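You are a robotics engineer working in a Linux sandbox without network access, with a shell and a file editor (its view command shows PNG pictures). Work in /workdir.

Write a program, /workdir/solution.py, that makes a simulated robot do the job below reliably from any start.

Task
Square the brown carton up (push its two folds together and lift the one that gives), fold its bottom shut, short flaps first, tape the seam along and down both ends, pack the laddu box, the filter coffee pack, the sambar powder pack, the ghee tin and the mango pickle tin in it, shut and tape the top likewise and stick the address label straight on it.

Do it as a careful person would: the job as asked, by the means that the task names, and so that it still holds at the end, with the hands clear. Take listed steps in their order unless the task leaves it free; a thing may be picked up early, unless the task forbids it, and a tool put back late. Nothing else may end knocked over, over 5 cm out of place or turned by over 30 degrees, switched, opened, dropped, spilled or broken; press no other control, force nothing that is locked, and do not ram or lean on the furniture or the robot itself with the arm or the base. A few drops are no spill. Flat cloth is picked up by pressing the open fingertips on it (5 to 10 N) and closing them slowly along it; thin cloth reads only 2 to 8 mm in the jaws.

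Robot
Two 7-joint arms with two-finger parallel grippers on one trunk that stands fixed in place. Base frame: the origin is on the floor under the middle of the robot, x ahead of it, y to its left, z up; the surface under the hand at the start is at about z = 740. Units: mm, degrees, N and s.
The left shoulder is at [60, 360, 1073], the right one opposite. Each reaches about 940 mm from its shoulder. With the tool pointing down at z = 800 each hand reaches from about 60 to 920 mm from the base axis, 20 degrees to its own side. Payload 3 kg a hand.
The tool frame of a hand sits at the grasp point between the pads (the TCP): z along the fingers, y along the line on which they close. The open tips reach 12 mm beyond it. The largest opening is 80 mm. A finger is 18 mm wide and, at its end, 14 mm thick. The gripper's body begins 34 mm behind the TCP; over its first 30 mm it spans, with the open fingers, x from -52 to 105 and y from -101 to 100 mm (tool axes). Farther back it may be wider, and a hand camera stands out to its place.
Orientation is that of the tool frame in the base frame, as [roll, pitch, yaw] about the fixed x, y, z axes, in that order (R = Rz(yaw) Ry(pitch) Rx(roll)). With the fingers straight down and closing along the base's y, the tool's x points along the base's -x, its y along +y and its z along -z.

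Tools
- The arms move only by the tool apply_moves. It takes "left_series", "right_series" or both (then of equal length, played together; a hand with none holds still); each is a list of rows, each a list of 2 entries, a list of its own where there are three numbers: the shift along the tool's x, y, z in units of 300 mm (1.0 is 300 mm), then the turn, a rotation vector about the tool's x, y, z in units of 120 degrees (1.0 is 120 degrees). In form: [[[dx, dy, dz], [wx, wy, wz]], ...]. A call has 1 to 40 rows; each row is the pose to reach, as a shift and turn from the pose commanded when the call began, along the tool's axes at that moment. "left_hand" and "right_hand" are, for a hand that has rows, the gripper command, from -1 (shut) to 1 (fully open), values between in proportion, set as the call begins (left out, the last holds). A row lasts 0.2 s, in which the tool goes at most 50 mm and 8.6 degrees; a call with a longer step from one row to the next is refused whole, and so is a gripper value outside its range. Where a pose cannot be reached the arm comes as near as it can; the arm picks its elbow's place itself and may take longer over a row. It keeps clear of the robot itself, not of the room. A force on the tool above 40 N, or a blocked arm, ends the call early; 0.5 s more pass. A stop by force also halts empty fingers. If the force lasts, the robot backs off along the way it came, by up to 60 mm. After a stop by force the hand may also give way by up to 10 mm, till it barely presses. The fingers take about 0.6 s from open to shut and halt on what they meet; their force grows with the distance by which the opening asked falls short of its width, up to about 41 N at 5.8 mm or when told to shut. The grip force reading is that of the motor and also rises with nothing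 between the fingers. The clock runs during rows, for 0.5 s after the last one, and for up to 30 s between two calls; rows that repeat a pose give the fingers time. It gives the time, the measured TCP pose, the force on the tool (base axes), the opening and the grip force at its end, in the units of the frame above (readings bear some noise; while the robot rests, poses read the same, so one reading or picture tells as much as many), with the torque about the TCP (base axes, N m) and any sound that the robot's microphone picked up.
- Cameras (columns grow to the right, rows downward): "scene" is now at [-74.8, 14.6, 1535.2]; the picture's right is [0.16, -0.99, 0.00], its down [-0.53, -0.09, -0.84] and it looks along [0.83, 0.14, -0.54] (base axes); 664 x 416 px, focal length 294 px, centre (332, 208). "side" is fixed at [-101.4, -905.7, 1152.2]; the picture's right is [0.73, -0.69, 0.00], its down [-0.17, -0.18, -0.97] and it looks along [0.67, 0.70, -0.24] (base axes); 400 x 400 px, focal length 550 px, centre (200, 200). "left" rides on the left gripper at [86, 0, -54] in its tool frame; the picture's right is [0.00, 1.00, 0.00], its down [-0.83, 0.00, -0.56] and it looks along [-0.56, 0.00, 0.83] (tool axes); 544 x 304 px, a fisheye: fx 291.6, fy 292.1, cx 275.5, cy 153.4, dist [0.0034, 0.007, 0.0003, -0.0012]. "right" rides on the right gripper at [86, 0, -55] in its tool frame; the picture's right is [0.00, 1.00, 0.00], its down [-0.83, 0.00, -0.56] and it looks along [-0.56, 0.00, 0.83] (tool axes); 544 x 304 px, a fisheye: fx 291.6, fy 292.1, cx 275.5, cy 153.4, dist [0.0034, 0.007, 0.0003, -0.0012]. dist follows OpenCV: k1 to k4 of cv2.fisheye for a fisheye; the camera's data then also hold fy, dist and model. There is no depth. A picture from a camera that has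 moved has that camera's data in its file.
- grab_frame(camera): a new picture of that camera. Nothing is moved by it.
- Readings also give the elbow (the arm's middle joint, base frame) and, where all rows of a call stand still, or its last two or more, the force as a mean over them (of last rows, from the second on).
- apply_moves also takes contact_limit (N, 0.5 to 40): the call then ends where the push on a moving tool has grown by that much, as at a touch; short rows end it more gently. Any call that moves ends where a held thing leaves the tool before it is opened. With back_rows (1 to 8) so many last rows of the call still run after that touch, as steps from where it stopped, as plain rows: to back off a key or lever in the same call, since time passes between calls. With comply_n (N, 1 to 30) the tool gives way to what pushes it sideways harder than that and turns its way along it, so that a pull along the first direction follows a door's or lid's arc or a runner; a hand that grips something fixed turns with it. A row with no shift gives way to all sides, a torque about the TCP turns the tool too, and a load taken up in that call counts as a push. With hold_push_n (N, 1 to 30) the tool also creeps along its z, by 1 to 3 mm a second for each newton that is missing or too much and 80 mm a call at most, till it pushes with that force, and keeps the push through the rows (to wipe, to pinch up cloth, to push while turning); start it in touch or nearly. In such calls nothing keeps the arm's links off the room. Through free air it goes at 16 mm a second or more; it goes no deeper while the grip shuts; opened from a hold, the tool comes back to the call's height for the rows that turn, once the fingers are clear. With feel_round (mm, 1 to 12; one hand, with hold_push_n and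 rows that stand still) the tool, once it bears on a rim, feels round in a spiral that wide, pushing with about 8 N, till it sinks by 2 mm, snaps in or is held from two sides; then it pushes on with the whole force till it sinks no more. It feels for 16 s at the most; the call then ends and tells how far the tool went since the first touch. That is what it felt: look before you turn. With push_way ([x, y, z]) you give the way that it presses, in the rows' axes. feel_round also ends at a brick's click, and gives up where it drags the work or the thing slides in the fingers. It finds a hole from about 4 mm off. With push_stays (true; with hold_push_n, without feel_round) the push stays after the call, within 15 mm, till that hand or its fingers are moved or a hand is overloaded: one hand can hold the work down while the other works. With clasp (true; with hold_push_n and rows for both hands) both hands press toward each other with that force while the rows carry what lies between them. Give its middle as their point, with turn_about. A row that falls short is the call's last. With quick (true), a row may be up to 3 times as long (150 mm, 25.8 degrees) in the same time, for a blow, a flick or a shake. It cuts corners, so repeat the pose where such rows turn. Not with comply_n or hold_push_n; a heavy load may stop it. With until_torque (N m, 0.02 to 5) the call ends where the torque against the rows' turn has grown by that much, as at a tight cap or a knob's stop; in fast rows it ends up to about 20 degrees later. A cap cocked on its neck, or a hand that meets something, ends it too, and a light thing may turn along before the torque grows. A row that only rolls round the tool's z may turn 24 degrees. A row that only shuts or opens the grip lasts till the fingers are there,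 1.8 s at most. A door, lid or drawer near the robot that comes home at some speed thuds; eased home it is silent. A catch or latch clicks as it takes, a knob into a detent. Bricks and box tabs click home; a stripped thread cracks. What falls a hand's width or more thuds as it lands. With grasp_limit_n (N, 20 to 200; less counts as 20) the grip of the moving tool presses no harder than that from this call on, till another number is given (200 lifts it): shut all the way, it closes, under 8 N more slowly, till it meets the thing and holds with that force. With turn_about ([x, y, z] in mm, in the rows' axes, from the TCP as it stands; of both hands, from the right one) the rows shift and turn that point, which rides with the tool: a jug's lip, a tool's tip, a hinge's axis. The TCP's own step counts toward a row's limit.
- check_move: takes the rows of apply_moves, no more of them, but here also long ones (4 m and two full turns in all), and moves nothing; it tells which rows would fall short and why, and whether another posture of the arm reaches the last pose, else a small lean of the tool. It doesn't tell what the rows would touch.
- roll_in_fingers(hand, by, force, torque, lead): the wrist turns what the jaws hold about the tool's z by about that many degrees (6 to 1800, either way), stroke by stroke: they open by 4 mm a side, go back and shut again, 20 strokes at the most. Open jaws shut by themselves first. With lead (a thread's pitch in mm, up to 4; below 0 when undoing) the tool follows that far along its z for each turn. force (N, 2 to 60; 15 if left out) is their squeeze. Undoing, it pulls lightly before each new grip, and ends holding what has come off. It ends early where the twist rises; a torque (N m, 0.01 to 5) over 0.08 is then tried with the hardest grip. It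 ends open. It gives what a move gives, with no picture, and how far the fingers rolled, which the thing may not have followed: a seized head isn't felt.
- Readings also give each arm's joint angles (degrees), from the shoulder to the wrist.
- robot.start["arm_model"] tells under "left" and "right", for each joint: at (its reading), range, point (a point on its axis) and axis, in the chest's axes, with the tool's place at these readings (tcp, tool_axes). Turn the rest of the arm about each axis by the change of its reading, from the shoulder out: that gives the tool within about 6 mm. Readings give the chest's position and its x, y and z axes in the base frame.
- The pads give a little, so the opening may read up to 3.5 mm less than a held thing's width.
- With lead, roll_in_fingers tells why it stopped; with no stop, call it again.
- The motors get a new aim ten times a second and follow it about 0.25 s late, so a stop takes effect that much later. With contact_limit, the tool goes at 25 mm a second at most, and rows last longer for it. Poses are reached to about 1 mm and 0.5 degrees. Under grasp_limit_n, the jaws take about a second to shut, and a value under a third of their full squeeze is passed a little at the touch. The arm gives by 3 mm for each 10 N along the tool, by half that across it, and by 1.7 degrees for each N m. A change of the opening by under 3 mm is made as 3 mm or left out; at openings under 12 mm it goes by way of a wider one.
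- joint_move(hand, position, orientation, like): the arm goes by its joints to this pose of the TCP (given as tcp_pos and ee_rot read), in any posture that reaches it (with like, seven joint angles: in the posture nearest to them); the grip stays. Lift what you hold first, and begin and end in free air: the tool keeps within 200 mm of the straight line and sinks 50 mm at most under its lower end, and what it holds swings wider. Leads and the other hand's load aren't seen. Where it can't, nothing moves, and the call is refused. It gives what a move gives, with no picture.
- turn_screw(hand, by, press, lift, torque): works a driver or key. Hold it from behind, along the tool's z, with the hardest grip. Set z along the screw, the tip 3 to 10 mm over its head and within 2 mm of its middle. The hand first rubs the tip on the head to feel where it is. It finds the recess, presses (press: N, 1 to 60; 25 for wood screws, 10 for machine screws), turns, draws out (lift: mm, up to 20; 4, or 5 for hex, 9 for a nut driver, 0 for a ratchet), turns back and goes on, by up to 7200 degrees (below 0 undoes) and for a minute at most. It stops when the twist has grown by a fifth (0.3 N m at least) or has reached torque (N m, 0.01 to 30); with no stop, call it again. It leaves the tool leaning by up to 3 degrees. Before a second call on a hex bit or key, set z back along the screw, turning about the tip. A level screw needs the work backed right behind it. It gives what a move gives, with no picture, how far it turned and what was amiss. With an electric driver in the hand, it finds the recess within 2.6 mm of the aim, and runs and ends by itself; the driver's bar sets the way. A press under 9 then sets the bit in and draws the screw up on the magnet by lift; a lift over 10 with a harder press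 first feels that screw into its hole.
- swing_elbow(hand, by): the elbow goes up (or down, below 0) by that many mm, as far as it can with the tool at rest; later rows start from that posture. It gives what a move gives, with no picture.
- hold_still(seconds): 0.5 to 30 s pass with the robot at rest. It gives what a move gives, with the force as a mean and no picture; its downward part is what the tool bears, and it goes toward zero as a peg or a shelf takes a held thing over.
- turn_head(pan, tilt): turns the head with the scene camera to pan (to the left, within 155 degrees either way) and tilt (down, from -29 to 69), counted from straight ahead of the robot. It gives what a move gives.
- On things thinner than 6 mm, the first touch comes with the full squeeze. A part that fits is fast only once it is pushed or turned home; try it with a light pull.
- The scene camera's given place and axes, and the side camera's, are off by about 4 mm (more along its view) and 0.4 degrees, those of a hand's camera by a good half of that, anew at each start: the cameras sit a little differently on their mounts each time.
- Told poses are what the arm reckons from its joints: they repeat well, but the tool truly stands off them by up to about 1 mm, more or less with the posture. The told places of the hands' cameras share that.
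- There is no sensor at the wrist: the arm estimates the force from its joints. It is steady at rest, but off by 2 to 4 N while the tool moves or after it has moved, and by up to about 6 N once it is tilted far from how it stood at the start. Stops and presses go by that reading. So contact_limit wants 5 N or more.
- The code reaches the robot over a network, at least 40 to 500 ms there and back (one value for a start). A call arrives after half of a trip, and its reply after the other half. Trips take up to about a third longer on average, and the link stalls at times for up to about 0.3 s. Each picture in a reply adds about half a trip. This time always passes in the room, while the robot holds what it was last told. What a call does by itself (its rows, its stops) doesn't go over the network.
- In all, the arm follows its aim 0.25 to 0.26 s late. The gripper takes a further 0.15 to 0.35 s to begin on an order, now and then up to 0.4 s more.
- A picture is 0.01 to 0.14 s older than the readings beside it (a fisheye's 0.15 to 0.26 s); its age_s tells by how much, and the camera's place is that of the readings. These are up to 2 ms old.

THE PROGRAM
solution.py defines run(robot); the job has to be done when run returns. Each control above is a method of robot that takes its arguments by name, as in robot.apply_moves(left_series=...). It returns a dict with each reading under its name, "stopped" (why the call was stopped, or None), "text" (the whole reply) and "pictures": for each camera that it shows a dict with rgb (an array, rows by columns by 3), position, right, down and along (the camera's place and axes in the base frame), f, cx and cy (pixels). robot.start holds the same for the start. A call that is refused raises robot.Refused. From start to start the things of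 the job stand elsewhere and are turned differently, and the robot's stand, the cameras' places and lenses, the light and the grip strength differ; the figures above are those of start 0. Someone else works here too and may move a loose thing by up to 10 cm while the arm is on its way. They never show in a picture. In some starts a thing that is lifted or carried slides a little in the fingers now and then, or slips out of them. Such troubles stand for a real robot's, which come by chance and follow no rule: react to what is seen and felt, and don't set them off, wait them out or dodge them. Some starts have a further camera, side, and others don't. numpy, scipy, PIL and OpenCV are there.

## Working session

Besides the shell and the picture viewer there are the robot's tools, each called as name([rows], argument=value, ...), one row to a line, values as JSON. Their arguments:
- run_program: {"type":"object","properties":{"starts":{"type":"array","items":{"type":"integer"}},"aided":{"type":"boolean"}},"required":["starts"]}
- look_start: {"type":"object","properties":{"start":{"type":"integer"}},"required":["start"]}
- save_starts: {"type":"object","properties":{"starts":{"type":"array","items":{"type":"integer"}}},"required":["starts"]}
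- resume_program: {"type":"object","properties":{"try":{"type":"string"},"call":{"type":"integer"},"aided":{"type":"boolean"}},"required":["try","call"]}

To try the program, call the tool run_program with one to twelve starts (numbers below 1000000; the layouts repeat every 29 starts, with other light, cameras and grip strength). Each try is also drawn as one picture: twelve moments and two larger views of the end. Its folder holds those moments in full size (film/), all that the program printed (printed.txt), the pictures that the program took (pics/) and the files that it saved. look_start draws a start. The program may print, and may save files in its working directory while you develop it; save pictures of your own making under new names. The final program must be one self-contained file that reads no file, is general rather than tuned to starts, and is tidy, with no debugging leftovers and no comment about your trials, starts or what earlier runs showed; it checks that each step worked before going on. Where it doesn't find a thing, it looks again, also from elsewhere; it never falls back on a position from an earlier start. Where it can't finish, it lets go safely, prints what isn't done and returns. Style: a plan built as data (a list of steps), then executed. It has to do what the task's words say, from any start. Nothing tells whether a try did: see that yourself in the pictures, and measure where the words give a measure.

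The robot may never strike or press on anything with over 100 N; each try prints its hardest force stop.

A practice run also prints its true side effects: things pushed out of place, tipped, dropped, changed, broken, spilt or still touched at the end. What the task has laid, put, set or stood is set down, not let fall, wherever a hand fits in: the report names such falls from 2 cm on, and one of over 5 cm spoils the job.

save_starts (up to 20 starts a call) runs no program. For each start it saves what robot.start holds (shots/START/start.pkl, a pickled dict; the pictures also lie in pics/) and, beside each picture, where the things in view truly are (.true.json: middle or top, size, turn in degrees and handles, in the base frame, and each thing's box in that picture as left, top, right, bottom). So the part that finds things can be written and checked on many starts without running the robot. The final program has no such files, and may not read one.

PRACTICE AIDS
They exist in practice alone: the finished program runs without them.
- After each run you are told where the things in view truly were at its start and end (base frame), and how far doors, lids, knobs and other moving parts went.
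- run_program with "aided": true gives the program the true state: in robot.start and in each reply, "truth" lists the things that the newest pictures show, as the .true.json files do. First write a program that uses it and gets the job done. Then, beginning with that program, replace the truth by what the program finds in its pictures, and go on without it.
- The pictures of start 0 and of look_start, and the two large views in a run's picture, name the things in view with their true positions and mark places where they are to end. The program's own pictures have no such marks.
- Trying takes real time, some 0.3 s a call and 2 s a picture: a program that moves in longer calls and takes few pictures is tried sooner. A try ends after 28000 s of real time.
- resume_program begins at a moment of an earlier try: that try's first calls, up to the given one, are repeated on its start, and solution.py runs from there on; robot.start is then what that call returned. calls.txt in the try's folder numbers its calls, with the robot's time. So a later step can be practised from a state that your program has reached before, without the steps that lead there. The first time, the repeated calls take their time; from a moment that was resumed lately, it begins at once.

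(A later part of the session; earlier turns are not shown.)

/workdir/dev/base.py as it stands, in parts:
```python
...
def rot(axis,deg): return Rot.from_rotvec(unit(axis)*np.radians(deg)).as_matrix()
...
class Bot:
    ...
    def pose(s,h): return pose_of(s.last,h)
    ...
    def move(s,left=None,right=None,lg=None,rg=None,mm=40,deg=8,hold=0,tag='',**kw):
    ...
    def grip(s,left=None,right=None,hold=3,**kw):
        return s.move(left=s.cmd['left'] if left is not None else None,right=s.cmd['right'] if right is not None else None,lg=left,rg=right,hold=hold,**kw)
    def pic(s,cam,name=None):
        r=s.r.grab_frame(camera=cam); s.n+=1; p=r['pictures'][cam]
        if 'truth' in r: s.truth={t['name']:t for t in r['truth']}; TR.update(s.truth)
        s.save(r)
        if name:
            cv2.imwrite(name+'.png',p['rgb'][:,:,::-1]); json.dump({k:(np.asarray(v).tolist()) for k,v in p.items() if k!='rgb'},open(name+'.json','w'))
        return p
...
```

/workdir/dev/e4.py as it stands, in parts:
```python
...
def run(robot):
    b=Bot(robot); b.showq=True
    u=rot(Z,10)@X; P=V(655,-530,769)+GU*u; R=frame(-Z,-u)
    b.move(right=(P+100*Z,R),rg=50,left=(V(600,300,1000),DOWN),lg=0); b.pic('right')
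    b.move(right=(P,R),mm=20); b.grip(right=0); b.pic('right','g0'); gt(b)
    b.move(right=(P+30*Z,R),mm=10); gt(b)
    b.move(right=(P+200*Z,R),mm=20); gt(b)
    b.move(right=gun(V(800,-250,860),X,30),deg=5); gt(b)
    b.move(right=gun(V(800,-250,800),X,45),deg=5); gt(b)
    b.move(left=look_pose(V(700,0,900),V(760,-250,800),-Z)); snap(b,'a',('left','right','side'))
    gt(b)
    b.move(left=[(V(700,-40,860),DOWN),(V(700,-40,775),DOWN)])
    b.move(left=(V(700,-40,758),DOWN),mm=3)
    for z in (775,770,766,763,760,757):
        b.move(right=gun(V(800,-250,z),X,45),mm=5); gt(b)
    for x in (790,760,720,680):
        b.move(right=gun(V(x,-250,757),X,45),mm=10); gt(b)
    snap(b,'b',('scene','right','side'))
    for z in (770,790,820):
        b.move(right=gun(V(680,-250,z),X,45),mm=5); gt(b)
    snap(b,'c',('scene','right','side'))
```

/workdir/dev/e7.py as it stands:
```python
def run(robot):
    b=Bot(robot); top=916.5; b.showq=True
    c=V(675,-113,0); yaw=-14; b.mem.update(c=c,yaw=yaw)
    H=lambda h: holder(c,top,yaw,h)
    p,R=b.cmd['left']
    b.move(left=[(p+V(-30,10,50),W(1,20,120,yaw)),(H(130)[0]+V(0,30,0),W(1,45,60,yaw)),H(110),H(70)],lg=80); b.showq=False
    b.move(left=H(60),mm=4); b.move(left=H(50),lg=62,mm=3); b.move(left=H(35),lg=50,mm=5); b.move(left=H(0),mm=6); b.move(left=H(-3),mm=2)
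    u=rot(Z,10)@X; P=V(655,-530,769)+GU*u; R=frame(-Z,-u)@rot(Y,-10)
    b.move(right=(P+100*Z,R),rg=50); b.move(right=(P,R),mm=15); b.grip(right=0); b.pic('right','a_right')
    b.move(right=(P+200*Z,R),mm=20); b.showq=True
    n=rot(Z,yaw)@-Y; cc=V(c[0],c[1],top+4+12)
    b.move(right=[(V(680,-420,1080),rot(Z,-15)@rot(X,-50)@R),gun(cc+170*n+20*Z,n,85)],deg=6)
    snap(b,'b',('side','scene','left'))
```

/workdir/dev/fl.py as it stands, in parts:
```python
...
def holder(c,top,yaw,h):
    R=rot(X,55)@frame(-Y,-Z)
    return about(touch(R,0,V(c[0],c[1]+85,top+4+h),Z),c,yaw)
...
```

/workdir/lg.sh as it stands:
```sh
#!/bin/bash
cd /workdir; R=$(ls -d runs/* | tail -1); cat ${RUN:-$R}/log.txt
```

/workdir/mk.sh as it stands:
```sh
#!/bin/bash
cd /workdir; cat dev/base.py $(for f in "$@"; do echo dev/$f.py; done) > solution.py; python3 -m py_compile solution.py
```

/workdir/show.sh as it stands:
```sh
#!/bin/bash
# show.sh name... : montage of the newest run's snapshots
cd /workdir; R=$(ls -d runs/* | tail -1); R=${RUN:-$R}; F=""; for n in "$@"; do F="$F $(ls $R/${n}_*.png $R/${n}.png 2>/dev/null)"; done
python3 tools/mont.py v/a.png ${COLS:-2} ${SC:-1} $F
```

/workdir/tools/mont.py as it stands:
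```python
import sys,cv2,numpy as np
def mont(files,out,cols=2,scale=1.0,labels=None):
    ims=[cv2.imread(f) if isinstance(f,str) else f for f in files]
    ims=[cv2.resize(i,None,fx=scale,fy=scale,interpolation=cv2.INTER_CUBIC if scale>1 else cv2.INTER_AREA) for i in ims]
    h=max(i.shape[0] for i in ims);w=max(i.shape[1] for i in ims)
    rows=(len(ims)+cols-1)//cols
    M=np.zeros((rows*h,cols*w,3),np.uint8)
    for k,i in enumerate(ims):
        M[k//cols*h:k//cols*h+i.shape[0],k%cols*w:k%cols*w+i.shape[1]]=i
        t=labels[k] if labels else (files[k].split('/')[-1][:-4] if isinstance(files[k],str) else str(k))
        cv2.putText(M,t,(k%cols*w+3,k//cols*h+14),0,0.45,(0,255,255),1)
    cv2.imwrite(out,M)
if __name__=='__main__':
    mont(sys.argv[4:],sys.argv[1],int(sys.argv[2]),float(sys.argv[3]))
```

View /workdir/v/a.png

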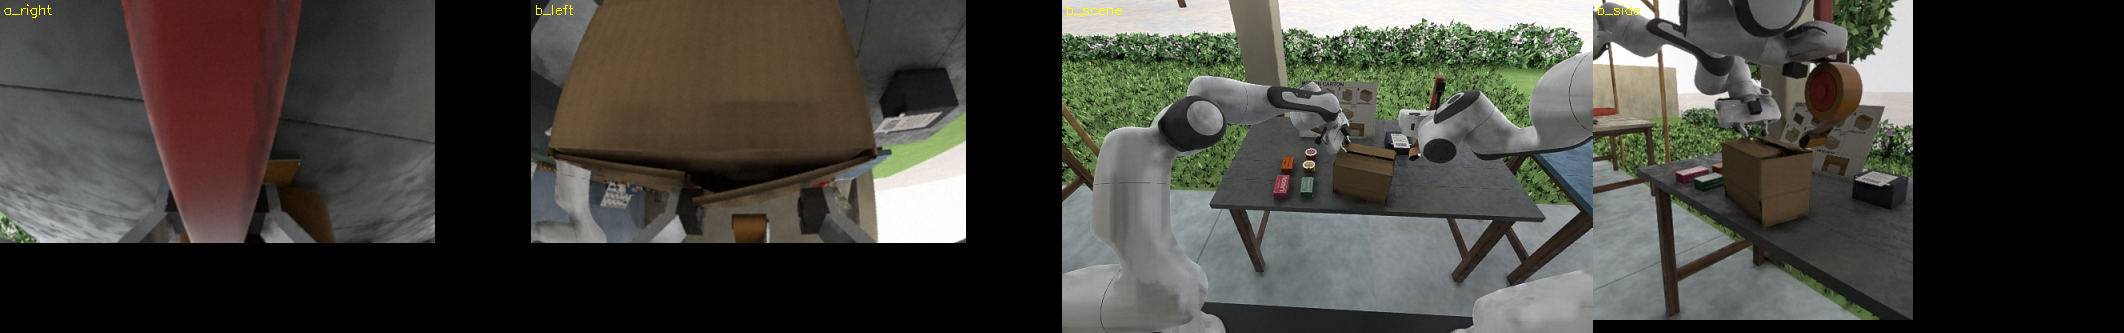

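```bash
cd /workdir; cat >> dev/fl.py <<'EOF'
def pressflat(b,c,top,yaw):
    H=lambda h: holder(c,top,yaw,h); z0=H(0)[0][2]; h=64
    b.move(left=H(76),lg=80)
    for w in (80,68,56,44,34):
        tip=75*np.cos(np.arcsin((79-w/2)/75.1))
        h=min(h,max(tip-4,b.pose('left')[0][2]-z0-9))
        if w<80: b.grip(left=w,hold=1)
        b.move(left=H(h),mm=3)
    b.move(left=H(15),mm=4); b.move(left=H(-5),mm=3)
EOF
python3 - <<'EOF'
s=open('/workdir/dev/e7.py').read()
s=s.replace(",H(110),H(70)],lg=80)",",H(110)],lg=80)")
i=s.index("    b.move(left=H(60)"); j=s.index("    u=rot(Z,10)")
s=s[:i]+"    pressflat(b,c,top,yaw)\n"+s[j:]
s=s.replace("b.pic('right','a_right')","b.pic('right')")
open('/workdir/dev/e7.py','w').write(s)
EOF
./mk.sh sq fl e7
```

```text
(no output)
```

resume_program(try="runs/023_start19", call=65, aided=true)

```text
start 19: the program ran to its end; ended at 153 s after 22 calls; force stops 2, the hardest at 45 N; side effects: parcel back bottom is still touched; parcel front bottom is still touched; parcel gun is still touched; picture: runs/025_start19/film.png
truly, at the start (base frame, mm): brown carton middle [715.0, -65.0, 742.0], turned -90.0 degrees; laddu box middle [630.0, 240.0, 757.0], turned 2.0 degrees; brown carton inside top [670.0, -65.0, 818.0], turned -90.0 degrees; filter coffee pack middle [630.0, 130.0, 758.0], turned 2.0 degrees; sambar powder pack middle [775.0, 240.0, 755.0], turned 2.0 degrees; ghee tin middle [755.0, 135.0, 760.0], turned -90.0 degrees; mango pickle tin middle [850.0, 135.0, 760.0], turned -90.0 degrees; address label middle [920.0, -310.0, 815.0], turned -90.0 degrees; brown carton back bottom flap middle [626.0, -215.0, 751.0], turned to 0.0 degrees (shut 90.0, open 0.0); brown carton right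 bottom flap middle [630.0, -250.0, 744.0], turned to -0.0 degrees (shut 90.0, open 0.0); brown carton back wall middle [715.0, -215.0, 751.0], turned to 178.0 degrees (shut 90.0, open 0.0); brown carton right wall middle [715.0, -251.0, 744.0], turned to 2.0 degrees (shut 90.0, open 0.0); brown carton back top flap middle [804.0, -215.0, 751.0], turned to 0.0 degrees (shut 90.0, open 0.0); brown carton front bottom flap middle [626.0, -65.0, 742.0], turned to 0.0 degrees (shut 90.0, open 0.0); brown carton left bottom flap middle [630.0, -30.0, 748.0], turned to 0.0 degrees (shut 90.0, open 0.0); red tape gun middle [744.0, -496.0, 769.0], turned 10.0 degrees
truly, at the end (base frame, mm): brown carton middle [608.0, -96.0, 866.0], turned -104.0 degrees; laddu box middle [630.0, 240.0, 757.0], turned 2.0 degrees; brown carton inside top [682.0, -115.0, 911.0], turned -104.0 degrees; filter coffee pack middle [630.0, 130.0, 758.0], turned 2.0 degrees; sambar powder pack middle [775.0, 240.0, 755.0], turned 2.0 degrees; ghee tin middle [755.0, 135.0, 760.0], turned -90.0 degrees; mango pickle tin middle [850.0, 135.0, 760.0], turned -90.0 degrees; address label middle [920.0, -310.0, 815.0], turned -90.0 degrees; red tape gun middle [624.0, -317.0, 1101.0], turned -98.0 degrees; brown carton left bottom flap middle [700.0, -43.0, 915.0], turned to 86.8 degrees (shut 90.0, open 0.0); brown carton front bottom flap middle [635.0, -103.0, 943.0], turned to 47.5 degrees (shut 90.0, open 0.0); brown carton back bottom flap middle [731.0, -127.0, 944.0], turned to 45.0 degrees (shut 90.0, open 0.0); brown carton left wall middle [709.0, -6.0, 866.0], turned to 89.8 degrees (shut 90.0, open 0.0); brown carton back wall middle [757.0, -134.0, 866.0], turned to 90.2 degrees (shut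 90.0, open 0.0); brown carton right bottom flap middle [664.0, -186.0, 915.0], turned to 86.6 degrees (shut 90.0, open 0.0); brown carton left top flap middle [709.0, -6.0, 781.0], turned to -0.0 degrees (shut 90.0, open 0.0)
truly, parts that move: brown carton back bottom flap turns from 90 (shut) to 0 (open) degrees: 0 at the start, 0 to 45 on the way, 45 at the end; brown carton right bottom flap turns from 90 (shut) to 0 (open) degrees: -0 at the start, -0 to 86.6 on the way, 86.6 at the end; brown carton back wall turns from 90 (shut) to 0 (open) degrees: 178 at the start, 90.1 to 178 on the way, 90.2 at the end; brown carton right wall turns from 90 (shut) to 0 (open) degrees: 2 at the start, 2 to 89.9 on the way, 89.8 at the end; brown carton back top flap turns from 90 (shut) to 0 (open) degrees: 0 at the start, 0 to 0.7 on the way, 0.7 at the end; brown carton front bottom flap turns from 90 (shut) to 0 (open) degrees: 0 at the start, 0 to 47.5 on the way, 47.5 at the end; brown carton left bottom flap turns from 90 (shut) to 0 (open) degrees: 0 at the start, 0 to 86.8 on the way, 86.8 at the end; brown carton left wall turns from 90 (shut) to 0 (open) degrees: 89.3 at the start, 89.3 to 89.9 on the way, 89.8 at the end
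```

```bash
cd /workdir; ./lg.sh; COLS=4 SC=1 ./show.sh b fail
```

```text
resumed /workdir/runs/023_start19/states.pkl 69
#70  L[696,-26,1046] w80.0 q[-8,42,45,80,6,59,-80] | C[600, -95, 866] y-104 t90 bbf=31 fbf=25 lbf=84 lw=90 rbf=85 
#71  L[696,-27,1013] w80.0 | C[600, -95, 866] y-104 t90 bbf=31 fbf=25 lbf=84 lw=90 rbf=85 
#72  L[696,-26,1000] | C[599, -95, 866] y-104 t89 bbf=30 fbf=27 lbf=84 lw=90 rbf=85 
#73  L[696,-26,999] F[-2,-2,2] w67.9 | C[600, -95, 866] y-104 t90 bbf=30 fbf=29 lbf=84 lw=90 rbf=84 
#74  L[697,-26,997] e[1,1,6]/1 F[-2,-1,13] | C[600, -95, 866] y-104 t90 bbf=30 fbf=30 lbf=84 lw=90 rbf=84 
#75  L[697,-26,995] e[1,2,4]/0 F[-3,-1,7] w56.2 | C[600, -95, 866] y-104 t90 bbf=34 fbf=34 lbf=85 lw=90 rbf=85 
#76  L[697,-26,995] e[1,1,6]/1 F[-3,-2,11] | C[601, -95, 866] y-104 t90 bbf=34 fbf=34 lbf=85 lw=90 rbf=85 
#77  L[697,-26,992] e[1,2,4]/0 F[-2,0,6] w43.4 | C[601, -95, 866] y-104 t90 bbf=38 fbf=39 lbf=86 lw=90 rbf=86 
#78  L[697,-26,991] e[0,2,6]/0 F[-1,0,11] | C[601, -95, 866] y-104 t90 bbf=38 fbf=39 lbf=86 lw=90 rbf=86 
#79  L[697,-26,989] e[1,2,3]/0 F[-1,0,8] w33.9 | C[601, -95, 866] y-104 t90 bbf=42 fbf=42 lbf=86 lw=90 rbf=86 
#80  L[697,-26,988] e[1,2,6]/0 F[-3,1,11] | C[601, -95, 866] y-104 t90 bbf=42 fbf=42 lbf=86 lw=90 rbf=86 
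#81  L[701,-27,988] e[5,1,38]/2 F[-1,-2,9] | C[605, -96, 866] y-104 t90 bbf=41 fbf=43 lbf=86 lw=90 rbf=86 stopped in row 7 (left hand): the force on the tool passed its limit at 45 
#82  L[704,-27,986] e[8,1,56]/2 F[-2,-1,11] | C[608, -96, 867] y-104 t90 bbf=43 fbf=46 lbf=87 lw=90 rbf=86 stopped in row 10 (left hand): the force on the tool passed its limit at 43
#83  R[713,-520,869] w50.1 | C[608, -96, 866] y-104 t90 bbf=45 fbf=48 lbf=87 lw=90 rbf=87 
#84  R[714,-520,769] | C[608, -96, 867] y-104 t90 bbf=45 fbf=48 lbf=87 lw=90 rbf=87 
#85  R[713,-519,769] w22.0 | C[608, -96, 866] y-104 t90 bbf=45 fbf=48 lbf=87 lw=90 rbf=87 
#87  R[713,-520,969] F[-2,-1,-3] | C[608, -96, 866] y-104 t90 bbf=45 fbf=48 lbf=87 lw=90 rbf=87 
#88  R[628,-298,1134] F[-2,0,-6] q[10,-12,-1,138,-134,35,-40] | C[608, -96, 866] y-104 t90 bbf=45 fbf=48 lbf=87 lw=90 rbf=87 
#91 snap b
```

View /workdir/v/a.png

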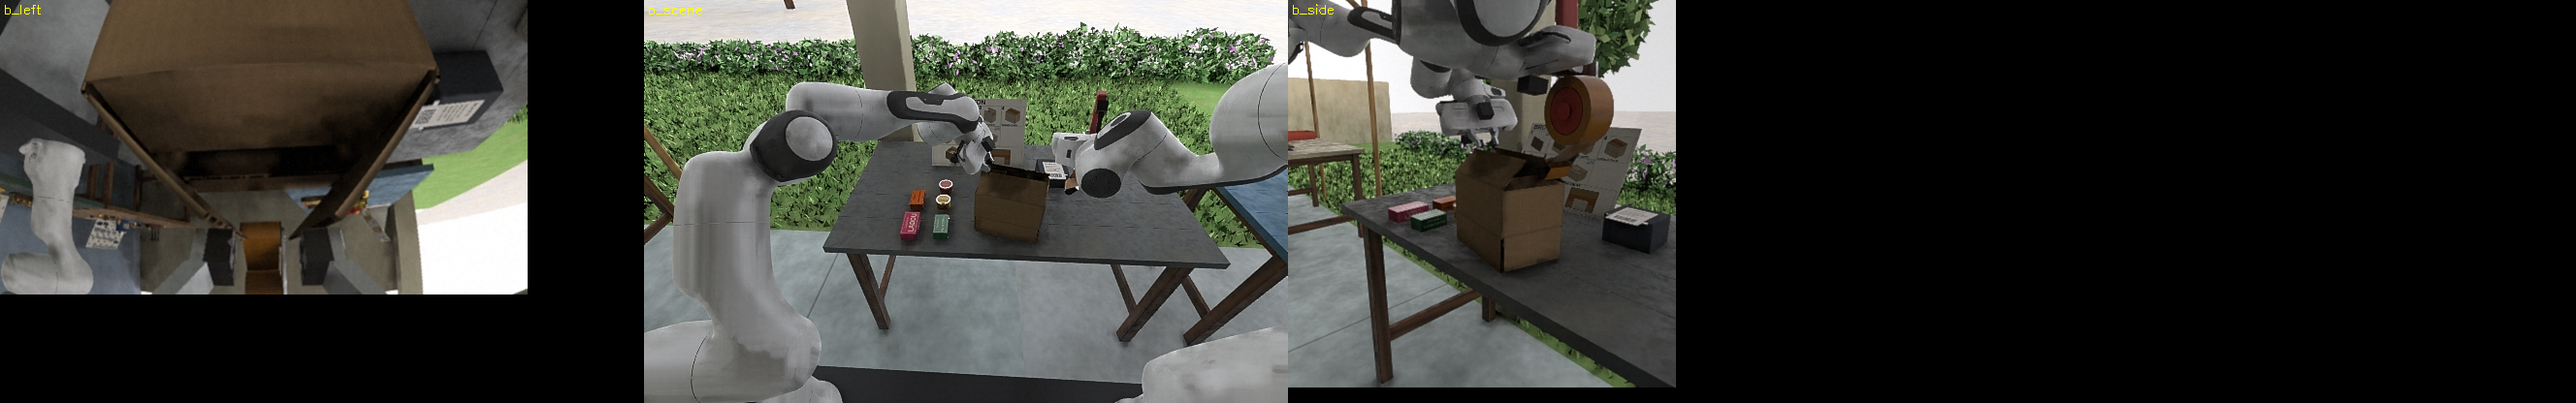

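```bash
cd /workdir; ls; ls dev tools runs | head -80; cat dev/base.py
```

```text
__pycache__
dev
lg.sh
mk.sh
pics
runs
shots
show.sh
solution.py
start0
tools
v
dev:
base.py
e1.py
e2.py
e3.py
e4.py
e5.py
e6.py
e7.py
fl.py
sq.py

runs:
003_start4
004_start19
005_start19
006_start19
007_start19
008_start19
009_start19
010_start19
011_start19
012_start19
013_start19
014_start19
015_start19
016_start19
017_start19
018_start19
019_start19
020_start19
021_start19
022_start19
023_start19
024_start19
025_start19

tools:
k.py
mont.py
ortho.py
import time, json
import numpy as np, cv2
from scipy.spatial.transform import Rotation as Rot
np.set_printoptions(precision=1, suppress=True, linewidth=200)
X,Y,Z=np.eye(3)
def V(*a): return np.array(a,float)
def unit(v): v=np.asarray(v,float); return v/np.linalg.norm(v)
def rot(axis,deg): return Rot.from_rotvec(unit(axis)*np.radians(deg)).as_matrix()
def frame(z,x):
    z=unit(z); x=unit(np.asarray(x,float)-np.dot(x,z)*z); return np.column_stack([x,np.cross(z,x),z])
DOWN=frame(-Z,-X)
def ang(A,B): return np.degrees(Rot.from_matrix(A.T@B).magnitude())
def pose_of(r,h): return np.array(r[h+'_tcp_pos'],float),Rot.from_euler('xyz',r[h+'_ee_rot'],degrees=True).as_matrix()
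def lerp(a,b,t):
    w=Rot.from_matrix(a[1].T@b[1]).as_rotvec()
    return a[0]+(b[0]-a[0])*t, a[1]@Rot.from_rotvec(w*t).as_matrix()
LOG=open('log.txt','w')
def log(*a,**k): print(*a,file=LOG,flush=True)
def angs(r):
    T={t['name']:t for t in r.get('truth',[])}; TR.update(T); c=T.get('brown carton')
    s=f"C{np.array(c['centre']).astype(int).tolist()} y{c['yaw']:.0f} t{c['tilt']} " if c else ''
    return s+' '.join(''.join(w[0] for w in n.split()[2:])+f"={t['now']:.0f}" for n,t in sorted(T.items()) if 'now' in t and abs(t['now'])>.9 and 'back wall' not in n and not('right wall' in n and 'brown carton left wall' in T))
def ii(a): return '['+','.join(str(int(round(x))) for x in a)+']'
class Bot:
    def __init__(s,robot):
        s.r=robot; s.last=robot.start; s.cmd={h:pose_of(robot.start,h) for h in('left','right')}; s.n=0; s.showq=False; s.strict=True; s.mem={}
        s.arm={h:Arm(robot.start,h) for h in s.cmd} if 'arm_model' in robot.start else None
        if robot.start['clock']>0:
            import glob,pickle
            for f in sorted(glob.glob('/workdir/runs/*/states.pkl'))[::-1]:
                hit=None; best=9
                with open(f,'rb') as fh:
                    try:
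                        while True:
                            key,st=pickle.load(fh)
                            if key[0] is not None and abs(key[0]-robot.start['clock'])<.45 and np.allclose(key[1]+key[2],s.key(robot.start)[1]+s.key(robot.start)[2],atol=.6): hit=hit if hit and best<=abs(key[0]-robot.start['clock']) else st; best=min(best,abs(key[0]-robot.start['clock']))
                    except EOFError: pass
                if hit: s.cmd,s.n,s.mem=hit[:3]; TR.update(hit[3]); log('resumed',f,s.n); break
            else: log('NO STATE')
    def key(s,r): return (r.get('clock'),tuple(r.get('left_tcp_pos',())),tuple(r.get('right_tcp_pos',())))
    def save(s,r):
        import pickle
        with open('states.pkl','ab') as fh: pickle.dump(((r.get('clock',s.last['clock']),)+s.key(s.last)[1:],(s.cmd,s.n,s.mem,TR)),fh)
    def pose(s,h): return pose_of(s.last,h)
    def rows(s,h,poses):
        p0,R0=s.cmd[h]
        return [[(R0.T@(p-p0)/300).tolist(),(np.degrees(Rot.from_matrix(R0.T@R).as_rotvec())/120).tolist()] for p,R in poses]
    def move(s,left=None,right=None,lg=None,rg=None,mm=40,deg=8,hold=0,tag='',**kw):
        ways={h:(w if isinstance(w,list) else [w]) for h,w in(('left',left),('right',right)) if w is not None}
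        n=max(len(w) for w in ways.values())
        for h in ways: ways[h]=[s.cmd[h]]+ways[h]+[ways[h][-1]]*(n-len(ways[h]))
        seq={h:[] for h in ways}
        for i in range(n):
            k=max(1,*[int(np.ceil(max(np.linalg.norm(w[i+1][0]-w[i][0])/mm,ang(w[i][1],w[i+1][1])/deg)-1e-6)) for w in ways.values()])
            for h,w in ways.items(): seq[h]+=[lerp(w[i],w[i+1],(j+1)/k) for j in range(k)]
        for h in seq: seq[h]+=[seq[h][-1]]*hold
        N=len(next(iter(seq.values())))
        for a in range(0,N,40):
            args=dict(kw)
            for h in seq: args[h+'_series']=s.rows(h,seq[h][a:a+40])
            if lg is not None: args['left_hand']=float(lg)/40-1
            if rg is not None: args['right_hand']=float(rg)/40-1
            t=time.time(); r=s.r.apply_moves(**args); s.last=r; s.n+=1
            line=f"#{s.n} {tag}"
            for h in seq:
                s.cmd[h]=seq[h][a:a+40][-1]
                p,R=s.pose(h); e=np.linalg.norm(p-s.cmd[h][0]); ea=ang(R,s.cmd[h][1])
                line+=f" {h[0].upper()}{ii(p)}"+(f" e{ii(p-s.cmd[h][0])}/{ea:.0f}" if e>2 or ea>1.5 else '')+(f" F{ii(r[h+'_force'])}" if np.linalg.norm(r[h+'_force'])>3 else '')+(f" w{r[h+'_grip_width']:.1f}" if (lg,rg)[h=='right'] is not None else '')+(f" q{ii(r[h+'_joint angles'])}" if s.showq or ea>4 else '')
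                if r['stopped'] or 'hold_push_n' in kw or 'comply_n' in kw: s.cmd[h]=(p,R)
            log(line,'|',angs(r),(r['stopped'] or '')[:75]); s.save(r)
            extra=[l for l in r['text'].split('\n') if not l.startswith(('clock','left_','right_','chest','head','pictures','truth','left joints','right joints','stops so','stopped in'))]
            if extra: log('   ',extra)
            if 'out of reach' in r['text'] and s.strict: snap(s,'fail'); raise SystemError('reach')
            if r['stopped']: break
        return r
    def grip(s,left=None,right=None,hold=3,**kw):
        return s.move(left=s.cmd['left'] if left is not None else None,right=s.cmd['right'] if right is not None else None,lg=left,rg=right,hold=hold,**kw)
    def pic(s,cam,name=None):
        r=s.r.grab_frame(camera=cam); s.n+=1; p=r['pictures'][cam]
        if 'truth' in r: s.truth={t['name']:t for t in r['truth']}; TR.update(s.truth)
        s.save(r)
        if name:
            cv2.imwrite(name+'.png',p['rgb'][:,:,::-1]); json.dump({k:(np.asarray(v).tolist()) for k,v in p.items() if k!='rgb'},open(name+'.json','w'))
        return p
CAM_P=V(86,0,-54.5); CAM_R=np.column_stack([Y,V(-.826,0,-.5635),V(-.5635,0,.826)])
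def look_pose(eye,target,up):
    a=unit(np.asarray(target,float)-eye); d=unit(-(np.asarray(up,float)-np.dot(up,a)*a)); C=np.column_stack([np.cross(d,a),d,a]); R=C@CAM_R.T
    R=Rot.from_matrix(R).as_matrix()
    return np.asarray(eye,float)-R@CAM_P,R
class Arm:
    def __init__(s,start,h):
        m=start['arm_model'][h]; C=np.array(start['chest axes']).T; c=np.array(start['chest position'])
        s.at=np.array(m['at']); s.lim=np.array(m['range']); s.pt=np.array(m['point'])@C.T+c; s.ax=np.array(m['axis'])@C.T
        s.ax/=np.linalg.norm(s.ax,axis=1)[:,None]; s.tcp=C@m['tcp']+c; s.R=Rot.from_matrix(C@np.array(m['tool_axes']).T).as_matrix()
    def fk(s,q):
        Rs=Rot.from_rotvec(s.ax*np.radians(q-s.at)[:,None]).as_matrix(); R=np.eye(3); t=np.zeros(3); P=[];A=[]
        for i in range(7):
            P.append(R@s.pt[i]+t); A.append(R@s.ax[i]); t=t+R@(s.pt[i]-Rs[i]@s.pt[i]); R=R@Rs[i]
        return R@s.tcp+t,R@s.R,np.array(P),np.array(A)
    def ik(s,pose,q,n=40):
        q=np.array(q,float); mid=s.lim.mean(1); mid[[1,3,5]]=10,100,75
        for k in range(n):
            p,R,P,A=s.fk(q); e=np.r_[(pose[0]-p)/300,Rot.from_matrix(pose[1]@R.T).as_rotvec()]
            if k>3 and np.linalg.norm(e)<1e-3: break
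            J=np.vstack([np.cross(A,p-P).T/300,A.T]); Ji=J.T@np.linalg.inv(J@J.T+1e-3*np.eye(6))
            pull=-np.radians(q-mid)*V(.3,0,1,0,.2,.2,.05)*(0.3 if k<n-10 else 0)
            d=Ji@e+(np.eye(7)-Ji@J)@pull; d*=min(1,.3/max(1e-9,np.abs(d).max()))
            q=np.clip(q+np.degrees(d),s.lim[:,0],s.lim[:,1])
            q[3]=max(q[3],27)
        p,R,_,_=s.fk(q)
        return q,np.linalg.norm(p-pose[0])+3*ang(R,pose[1])
def project(c,P):
    d=np.atleast_2d(P)-np.array(c['position']); x=d@np.array(c['right']); y=d@np.array(c['down']); z=d@np.array(c['along'])
    if c.get('model')=='fisheye':
        r=np.hypot(x,y)+1e-9; t=np.arctan2(r,z); k=c['dist']; td=t*(1+k[0]*t**2+k[1]*t**4+k[2]*t**6+k[3]*t**8)
        return np.c_[c['cx']+c['f']*td*x/r,c['cy']+c['fy']*td*y/r]
    return np.c_[c['cx']+c['f']*x/z,c['cy']+c['f']*y/z]
def rays(c,uv):
    uv=np.atleast_2d(np.asarray(uv,float)); x=(uv[:,0]-c['cx'])/c['f']; y=(uv[:,1]-c['cy'])/c.get('fy',c['f']); z=np.ones(len(x))
    if c.get('model')=='fisheye':
        td=np.hypot(x,y)+1e-9; t=td.copy(); k=c['dist']
        for _ in range(5): t=td/(1+k[0]*t**2+k[1]*t**4+k[2]*t**6+k[3]*t**8)
        x,y,z=np.sin(t)*x/td,np.sin(t)*y/td,np.cos(t)
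    d=np.c_[x,y,z]@np.array([c['right'],c['down'],c['along']]); return d/np.linalg.norm(d,axis=1)[:,None]
def on_plane(c,uv,o,n=Z):
    d=rays(c,uv); p=np.array(c['position']); o=Z*o if np.isscalar(o) else o
    return p+d*(((o-p)@n)/(d@n))[:,None]
TR={}
def snap(b,name,cams=('scene','side','left','right')):
    for c in cams: b.pic(c,f'{name}_{c}')
    log(f'#{b.n} snap',name)

def T(n): return TR['brown carton'+(' '+n if n else '')]
def TC(n): return np.array(T(n)['centre'])
```

```bash
cd /workdir; cat dev/sq.py dev/fl.py dev/e7.py; cat mk.sh lg.sh show.sh
```

```text
def T(n): return TR['brown carton'+(' '+n if n else '')]
def TC(n): return np.array(T(n)['centre'])
def tipose(x,y,z,side,tilt):
    R=rot(X,-side*tilt)@frame(-Z,Y*side)
    return V(x,y,z)-R@V(-9,0,0),R
def both(x,th,sq,B,a=None):
    t=np.radians(th); d=np.sqrt(220**2+150**2+2*220*150*np.cos(t)); a0=np.arcsin(150*np.sin(t)/d); c=t-a0
    k=max(0,1-th/40); a=a0+c*k if a is None else np.radians(a); c=t-a
    tl=np.clip(np.degrees(c)-36,0,50); trr=np.clip(np.degrees(a)-30,0,50)*(th>50)
    return tipose(x,B+220*np.cos(a)-sq,754+220*np.sin(a),1,tl),tipose(x,B-150*np.cos(c)+sq,754+150*np.sin(c),-1,trr)
def path(b,ps,**kw): return b.move(left=[p[0] for p in ps],right=[p[1] for p in ps],**kw)
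def square(b,thmax=130):
    x=715
    L,R=both(x,0,-12,-175)
    b.move(left=(L[0]+100*Z,L[1]),right=(R[0]+100*Z,R[1]),lg=50,rg=50); b.pic('side')
    path(b,[((L[0]+15*Z,L[1]),(R[0]+15*Z,R[1]))]); path(b,[(L,R)],mm=5)
    path(b,[both(x,0,14,-175)],mm=5)
    path(b,[both(x,th,sq,-175) for th,sq in ((4,14),(8,12),(12,9),(16,6),(22,3))],mm=4)
    path(b,[both(x-(th-20)*.3,th,-1,-175-(th-20)*1.0) for th in range(30,91,10)],mm=10)
    x=694;B=-245
    path(b,[both(x,th,-2,B,min(45,35+(th-90)*.4)) for th in (100,110,120,130,135)],mm=8,deg=4,hold=0)
    path(b,[both(x,th,-2,B,a) for th,a in ((135,38),(125,30),(116,22),(112,17))],mm=8,deg=4)
    L,R=b.cmd['left'],b.cmd['right']
    b.move(left=(L[0]+V(0,15,0),L[1]),mm=3)
    b.move(left=(L[0]+V(0,30,0),L[1]),mm=3)
    b.move(left=(L[0]+V(0,60,30),L[1]),right=(R[0]+V(0,-40,20),R[1]),mm=10)
def cl(c,tilt,roll,sq,yaw=0,off=V(0,0,0)):
    out=[]; t=np.radians(tilt); Q=rot(Z,yaw)
    for side in (1,-1):
        R=Q@rot(X,side*tilt)@rot(Y,roll)@frame(-side*Y,-Z)
        out.append((c+Q@(side*(114+12*np.cos(t)+9*np.sin(t)-sq)*Y+rot(Y,roll)@off),R))
    return out
def stand(b):
    c=(TC('left wall')+TC('right wall'))/2; c[2]=819; yaw=T('')['yaw']+90; off=V(-38,0,0)
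    path(b,[cl(c+110*Z,30,45,-45,yaw,off),cl(c+60*Z,0,90,-30,yaw,off),cl(c,0,90,-25,yaw,off)],lg=30,rg=30,mm=25)
    path(b,[cl(c,0,90,5,yaw,off)],mm=4)
    c2=V(700,-130,900)
    path(b,[cl(c+20*Z,0,90,5,yaw,off),cl(c2,0,90,5,0,off)],mm=15,deg=5)
    assert TC('')[2]>780
    path(b,[cl(c2,0,r,5,0,off) for r in (120,150,180)],mm=15)
    snap(b,'a',('side','scene'))
    c3=V(700,-130,740+125.5)
    path(b,[cl(c3+8*Z,0,180,5,0,off)],mm=15)
    path(b,[cl(c3,0,180,5,0,off)],mm=2)
    path(b,[cl(c3,0,180,-20,0,off)],mm=5)
    snap(b,'b',('side','scene'))
    path(b,[cl(c3+40*Z,0,180,-70,0,off),cl(c3+200*Z,20,135,-100,0,off)])
    b.move(left=(V(650,150,1080),DOWN),right=(V(650,-400,1080),DOWN))
    snap(b,'c',('side','scene'))
def touch(R,fy,P,n):
    """tool pose whose finger (centre at tool y=fy) touches the plane (P,n) at P"""
    m=R.T@n; sup=9*abs(m[0])+7*abs(m[1])+7*abs(m[2])
    return P+n*sup-R@V(0,fy,5),R
def shorts(c,top,a,r,off=0):
    out=[]; a=np.radians(a)
    for s in (1,-1):
        H=V(c[0],c[1]+s*110,top-4); d=V(0,-s*np.sin(a),np.cos(a)); n=V(0,s*np.cos(a),np.sin(a))
        out.append(touch(rot(X,-s*30)@DOWN,-s*47,H+r*d+(4+off)*n,n))
    return out
def up(ps,v): return [(p+v,R) for p,R in ps]
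def foldshorts(b,c,top):
    path(b,[up(shorts(c,top,0,58,25),60*Z),shorts(c,top,0,58,10)],lg=80,rg=80,mm=20)
    path(b,[shorts(c,top,a,58) for a in (0,15,30,45)],mm=8)
    path(b,[shorts(c,top,a,r) for a,r in ((60,56),(75,54),(90,52))],mm=8)
    path(b,[shorts(c,top,a,r) for a,r in ((100,52),(110,52))],mm=4)
    snap(b,'a',('side','scene'))
    path(b,[shorts(c,top,a,52) for a in (90,70,50)],mm=10)
    path(b,[up(shorts(c,top,40,55),60*Z)],mm=20)
def longf(c,top,s,a,r,R,fy,off=0,dy=0):
    a=np.radians(a); H=V(c[0]+s*75,c[1]+dy,top); d=V(-s*np.sin(a),0,np.cos(a)); n=V(s*np.cos(a),0,np.sin(a))
    return touch(R,fy,H+r*d+(4+off)*n,n)
def endpinch(c,top,s,a,out=0,r=62,side=1,roll0=180):
    """long flap on side s (+1 far), folded by a; hand at the end `side`"""
    Q=rot(Y,-s*a); H=V(c[0]+s*75,c[1]+side*(110-6+out),top)
    return H+Q@V(s*2,0,r),Q@rot(Y,roll0)@frame(-side*Y,-Z)
GU=58
def gun(c,nose,pitch,g=10):
    n=unit(nose); u=n*np.cos(np.radians(pitch))-Z*np.sin(np.radians(pitch)); R=frame(np.cross(Z,n),-u)
    return c-R@V(-(237-GU),-35,0),R@rot(Y,-g)
def about(P,c,yaw,to=None):
    Q=rot(Z,yaw); c=V(c[0],c[1],0); to=c if to is None else V(to[0],to[1],0)
    return to+Q@(P[0]-c),Q@P[1]
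def holder(c,top,yaw,h):
    R=rot(X,55)@frame(-Y,-Z)
    return about(touch(R,0,V(c[0],c[1]+85,top+4+h),Z),c,yaw)
def W(side,tilt,roll,yaw=0): return rot(Z,yaw)@rot(X,side*tilt)@rot(Y,roll)@frame(-side*Y,-Z)
def pressflat(b,c,top,yaw):
    H=lambda h: holder(c,top,yaw,h); z0=H(0)[0][2]; h=64
    b.move(left=H(76),lg=80)
    for w in (80,68,56,44,34):
        tip=75*np.cos(np.arcsin((79-w/2)/75.1))
        h=min(h,max(tip-4,b.pose('left')[0][2]-z0-9))
        if w<80: b.grip(left=w,hold=1)
        b.move(left=H(h),mm=3)
    b.move(left=H(15),mm=4); b.move(left=H(-5),mm=3)
def run(robot):
    b=Bot(robot); top=916.5; b.showq=True
    c=V(675,-113,0); yaw=-14; b.mem.update(c=c,yaw=yaw)
    H=lambda h: holder(c,top,yaw,h)
    p,R=b.cmd['left']
    b.move(left=[(p+V(-30,10,50),W(1,20,120,yaw)),(H(130)[0]+V(0,30,0),W(1,45,60,yaw)),H(110)],lg=80); b.showq=False
    pressflat(b,c,top,yaw)
    u=rot(Z,10)@X; P=V(655,-530,769)+GU*u; R=frame(-Z,-u)@rot(Y,-10)
    b.move(right=(P+100*Z,R),rg=50); b.move(right=(P,R),mm=15); b.grip(right=0); b.pic('right')
    b.move(right=(P+200*Z,R),mm=20); b.showq=True
    n=rot(Z,yaw)@-Y; cc=V(c[0],c[1],top+4+12)
    b.move(right=[(V(680,-420,1080),rot(Z,-15)@rot(X,-50)@R),gun(cc+170*n+20*Z,n,85)],deg=6)
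    snap(b,'b',('side','scene','left'))
#!/bin/bash
cd /workdir; cat dev/base.py $(for f in "$@"; do echo dev/$f.py; done) > solution.py; python3 -m py_compile solution.py
#!/bin/bash
cd /workdir; R=$(ls -d runs/* | tail -1); cat ${RUN:-$R}/log.txt
#!/bin/bash
# show.sh name... : montage of the newest run's snapshots
cd /workdir; R=$(ls -d runs/* | tail -1); R=${RUN:-$R}; F=""; for n in "$@"; do F="$F $(ls $R/${n}_*.png $R/${n}.png 2>/dev/null)"; done
python3 tools/mont.py v/a.png ${COLS:-2} ${SC:-1} $F
```

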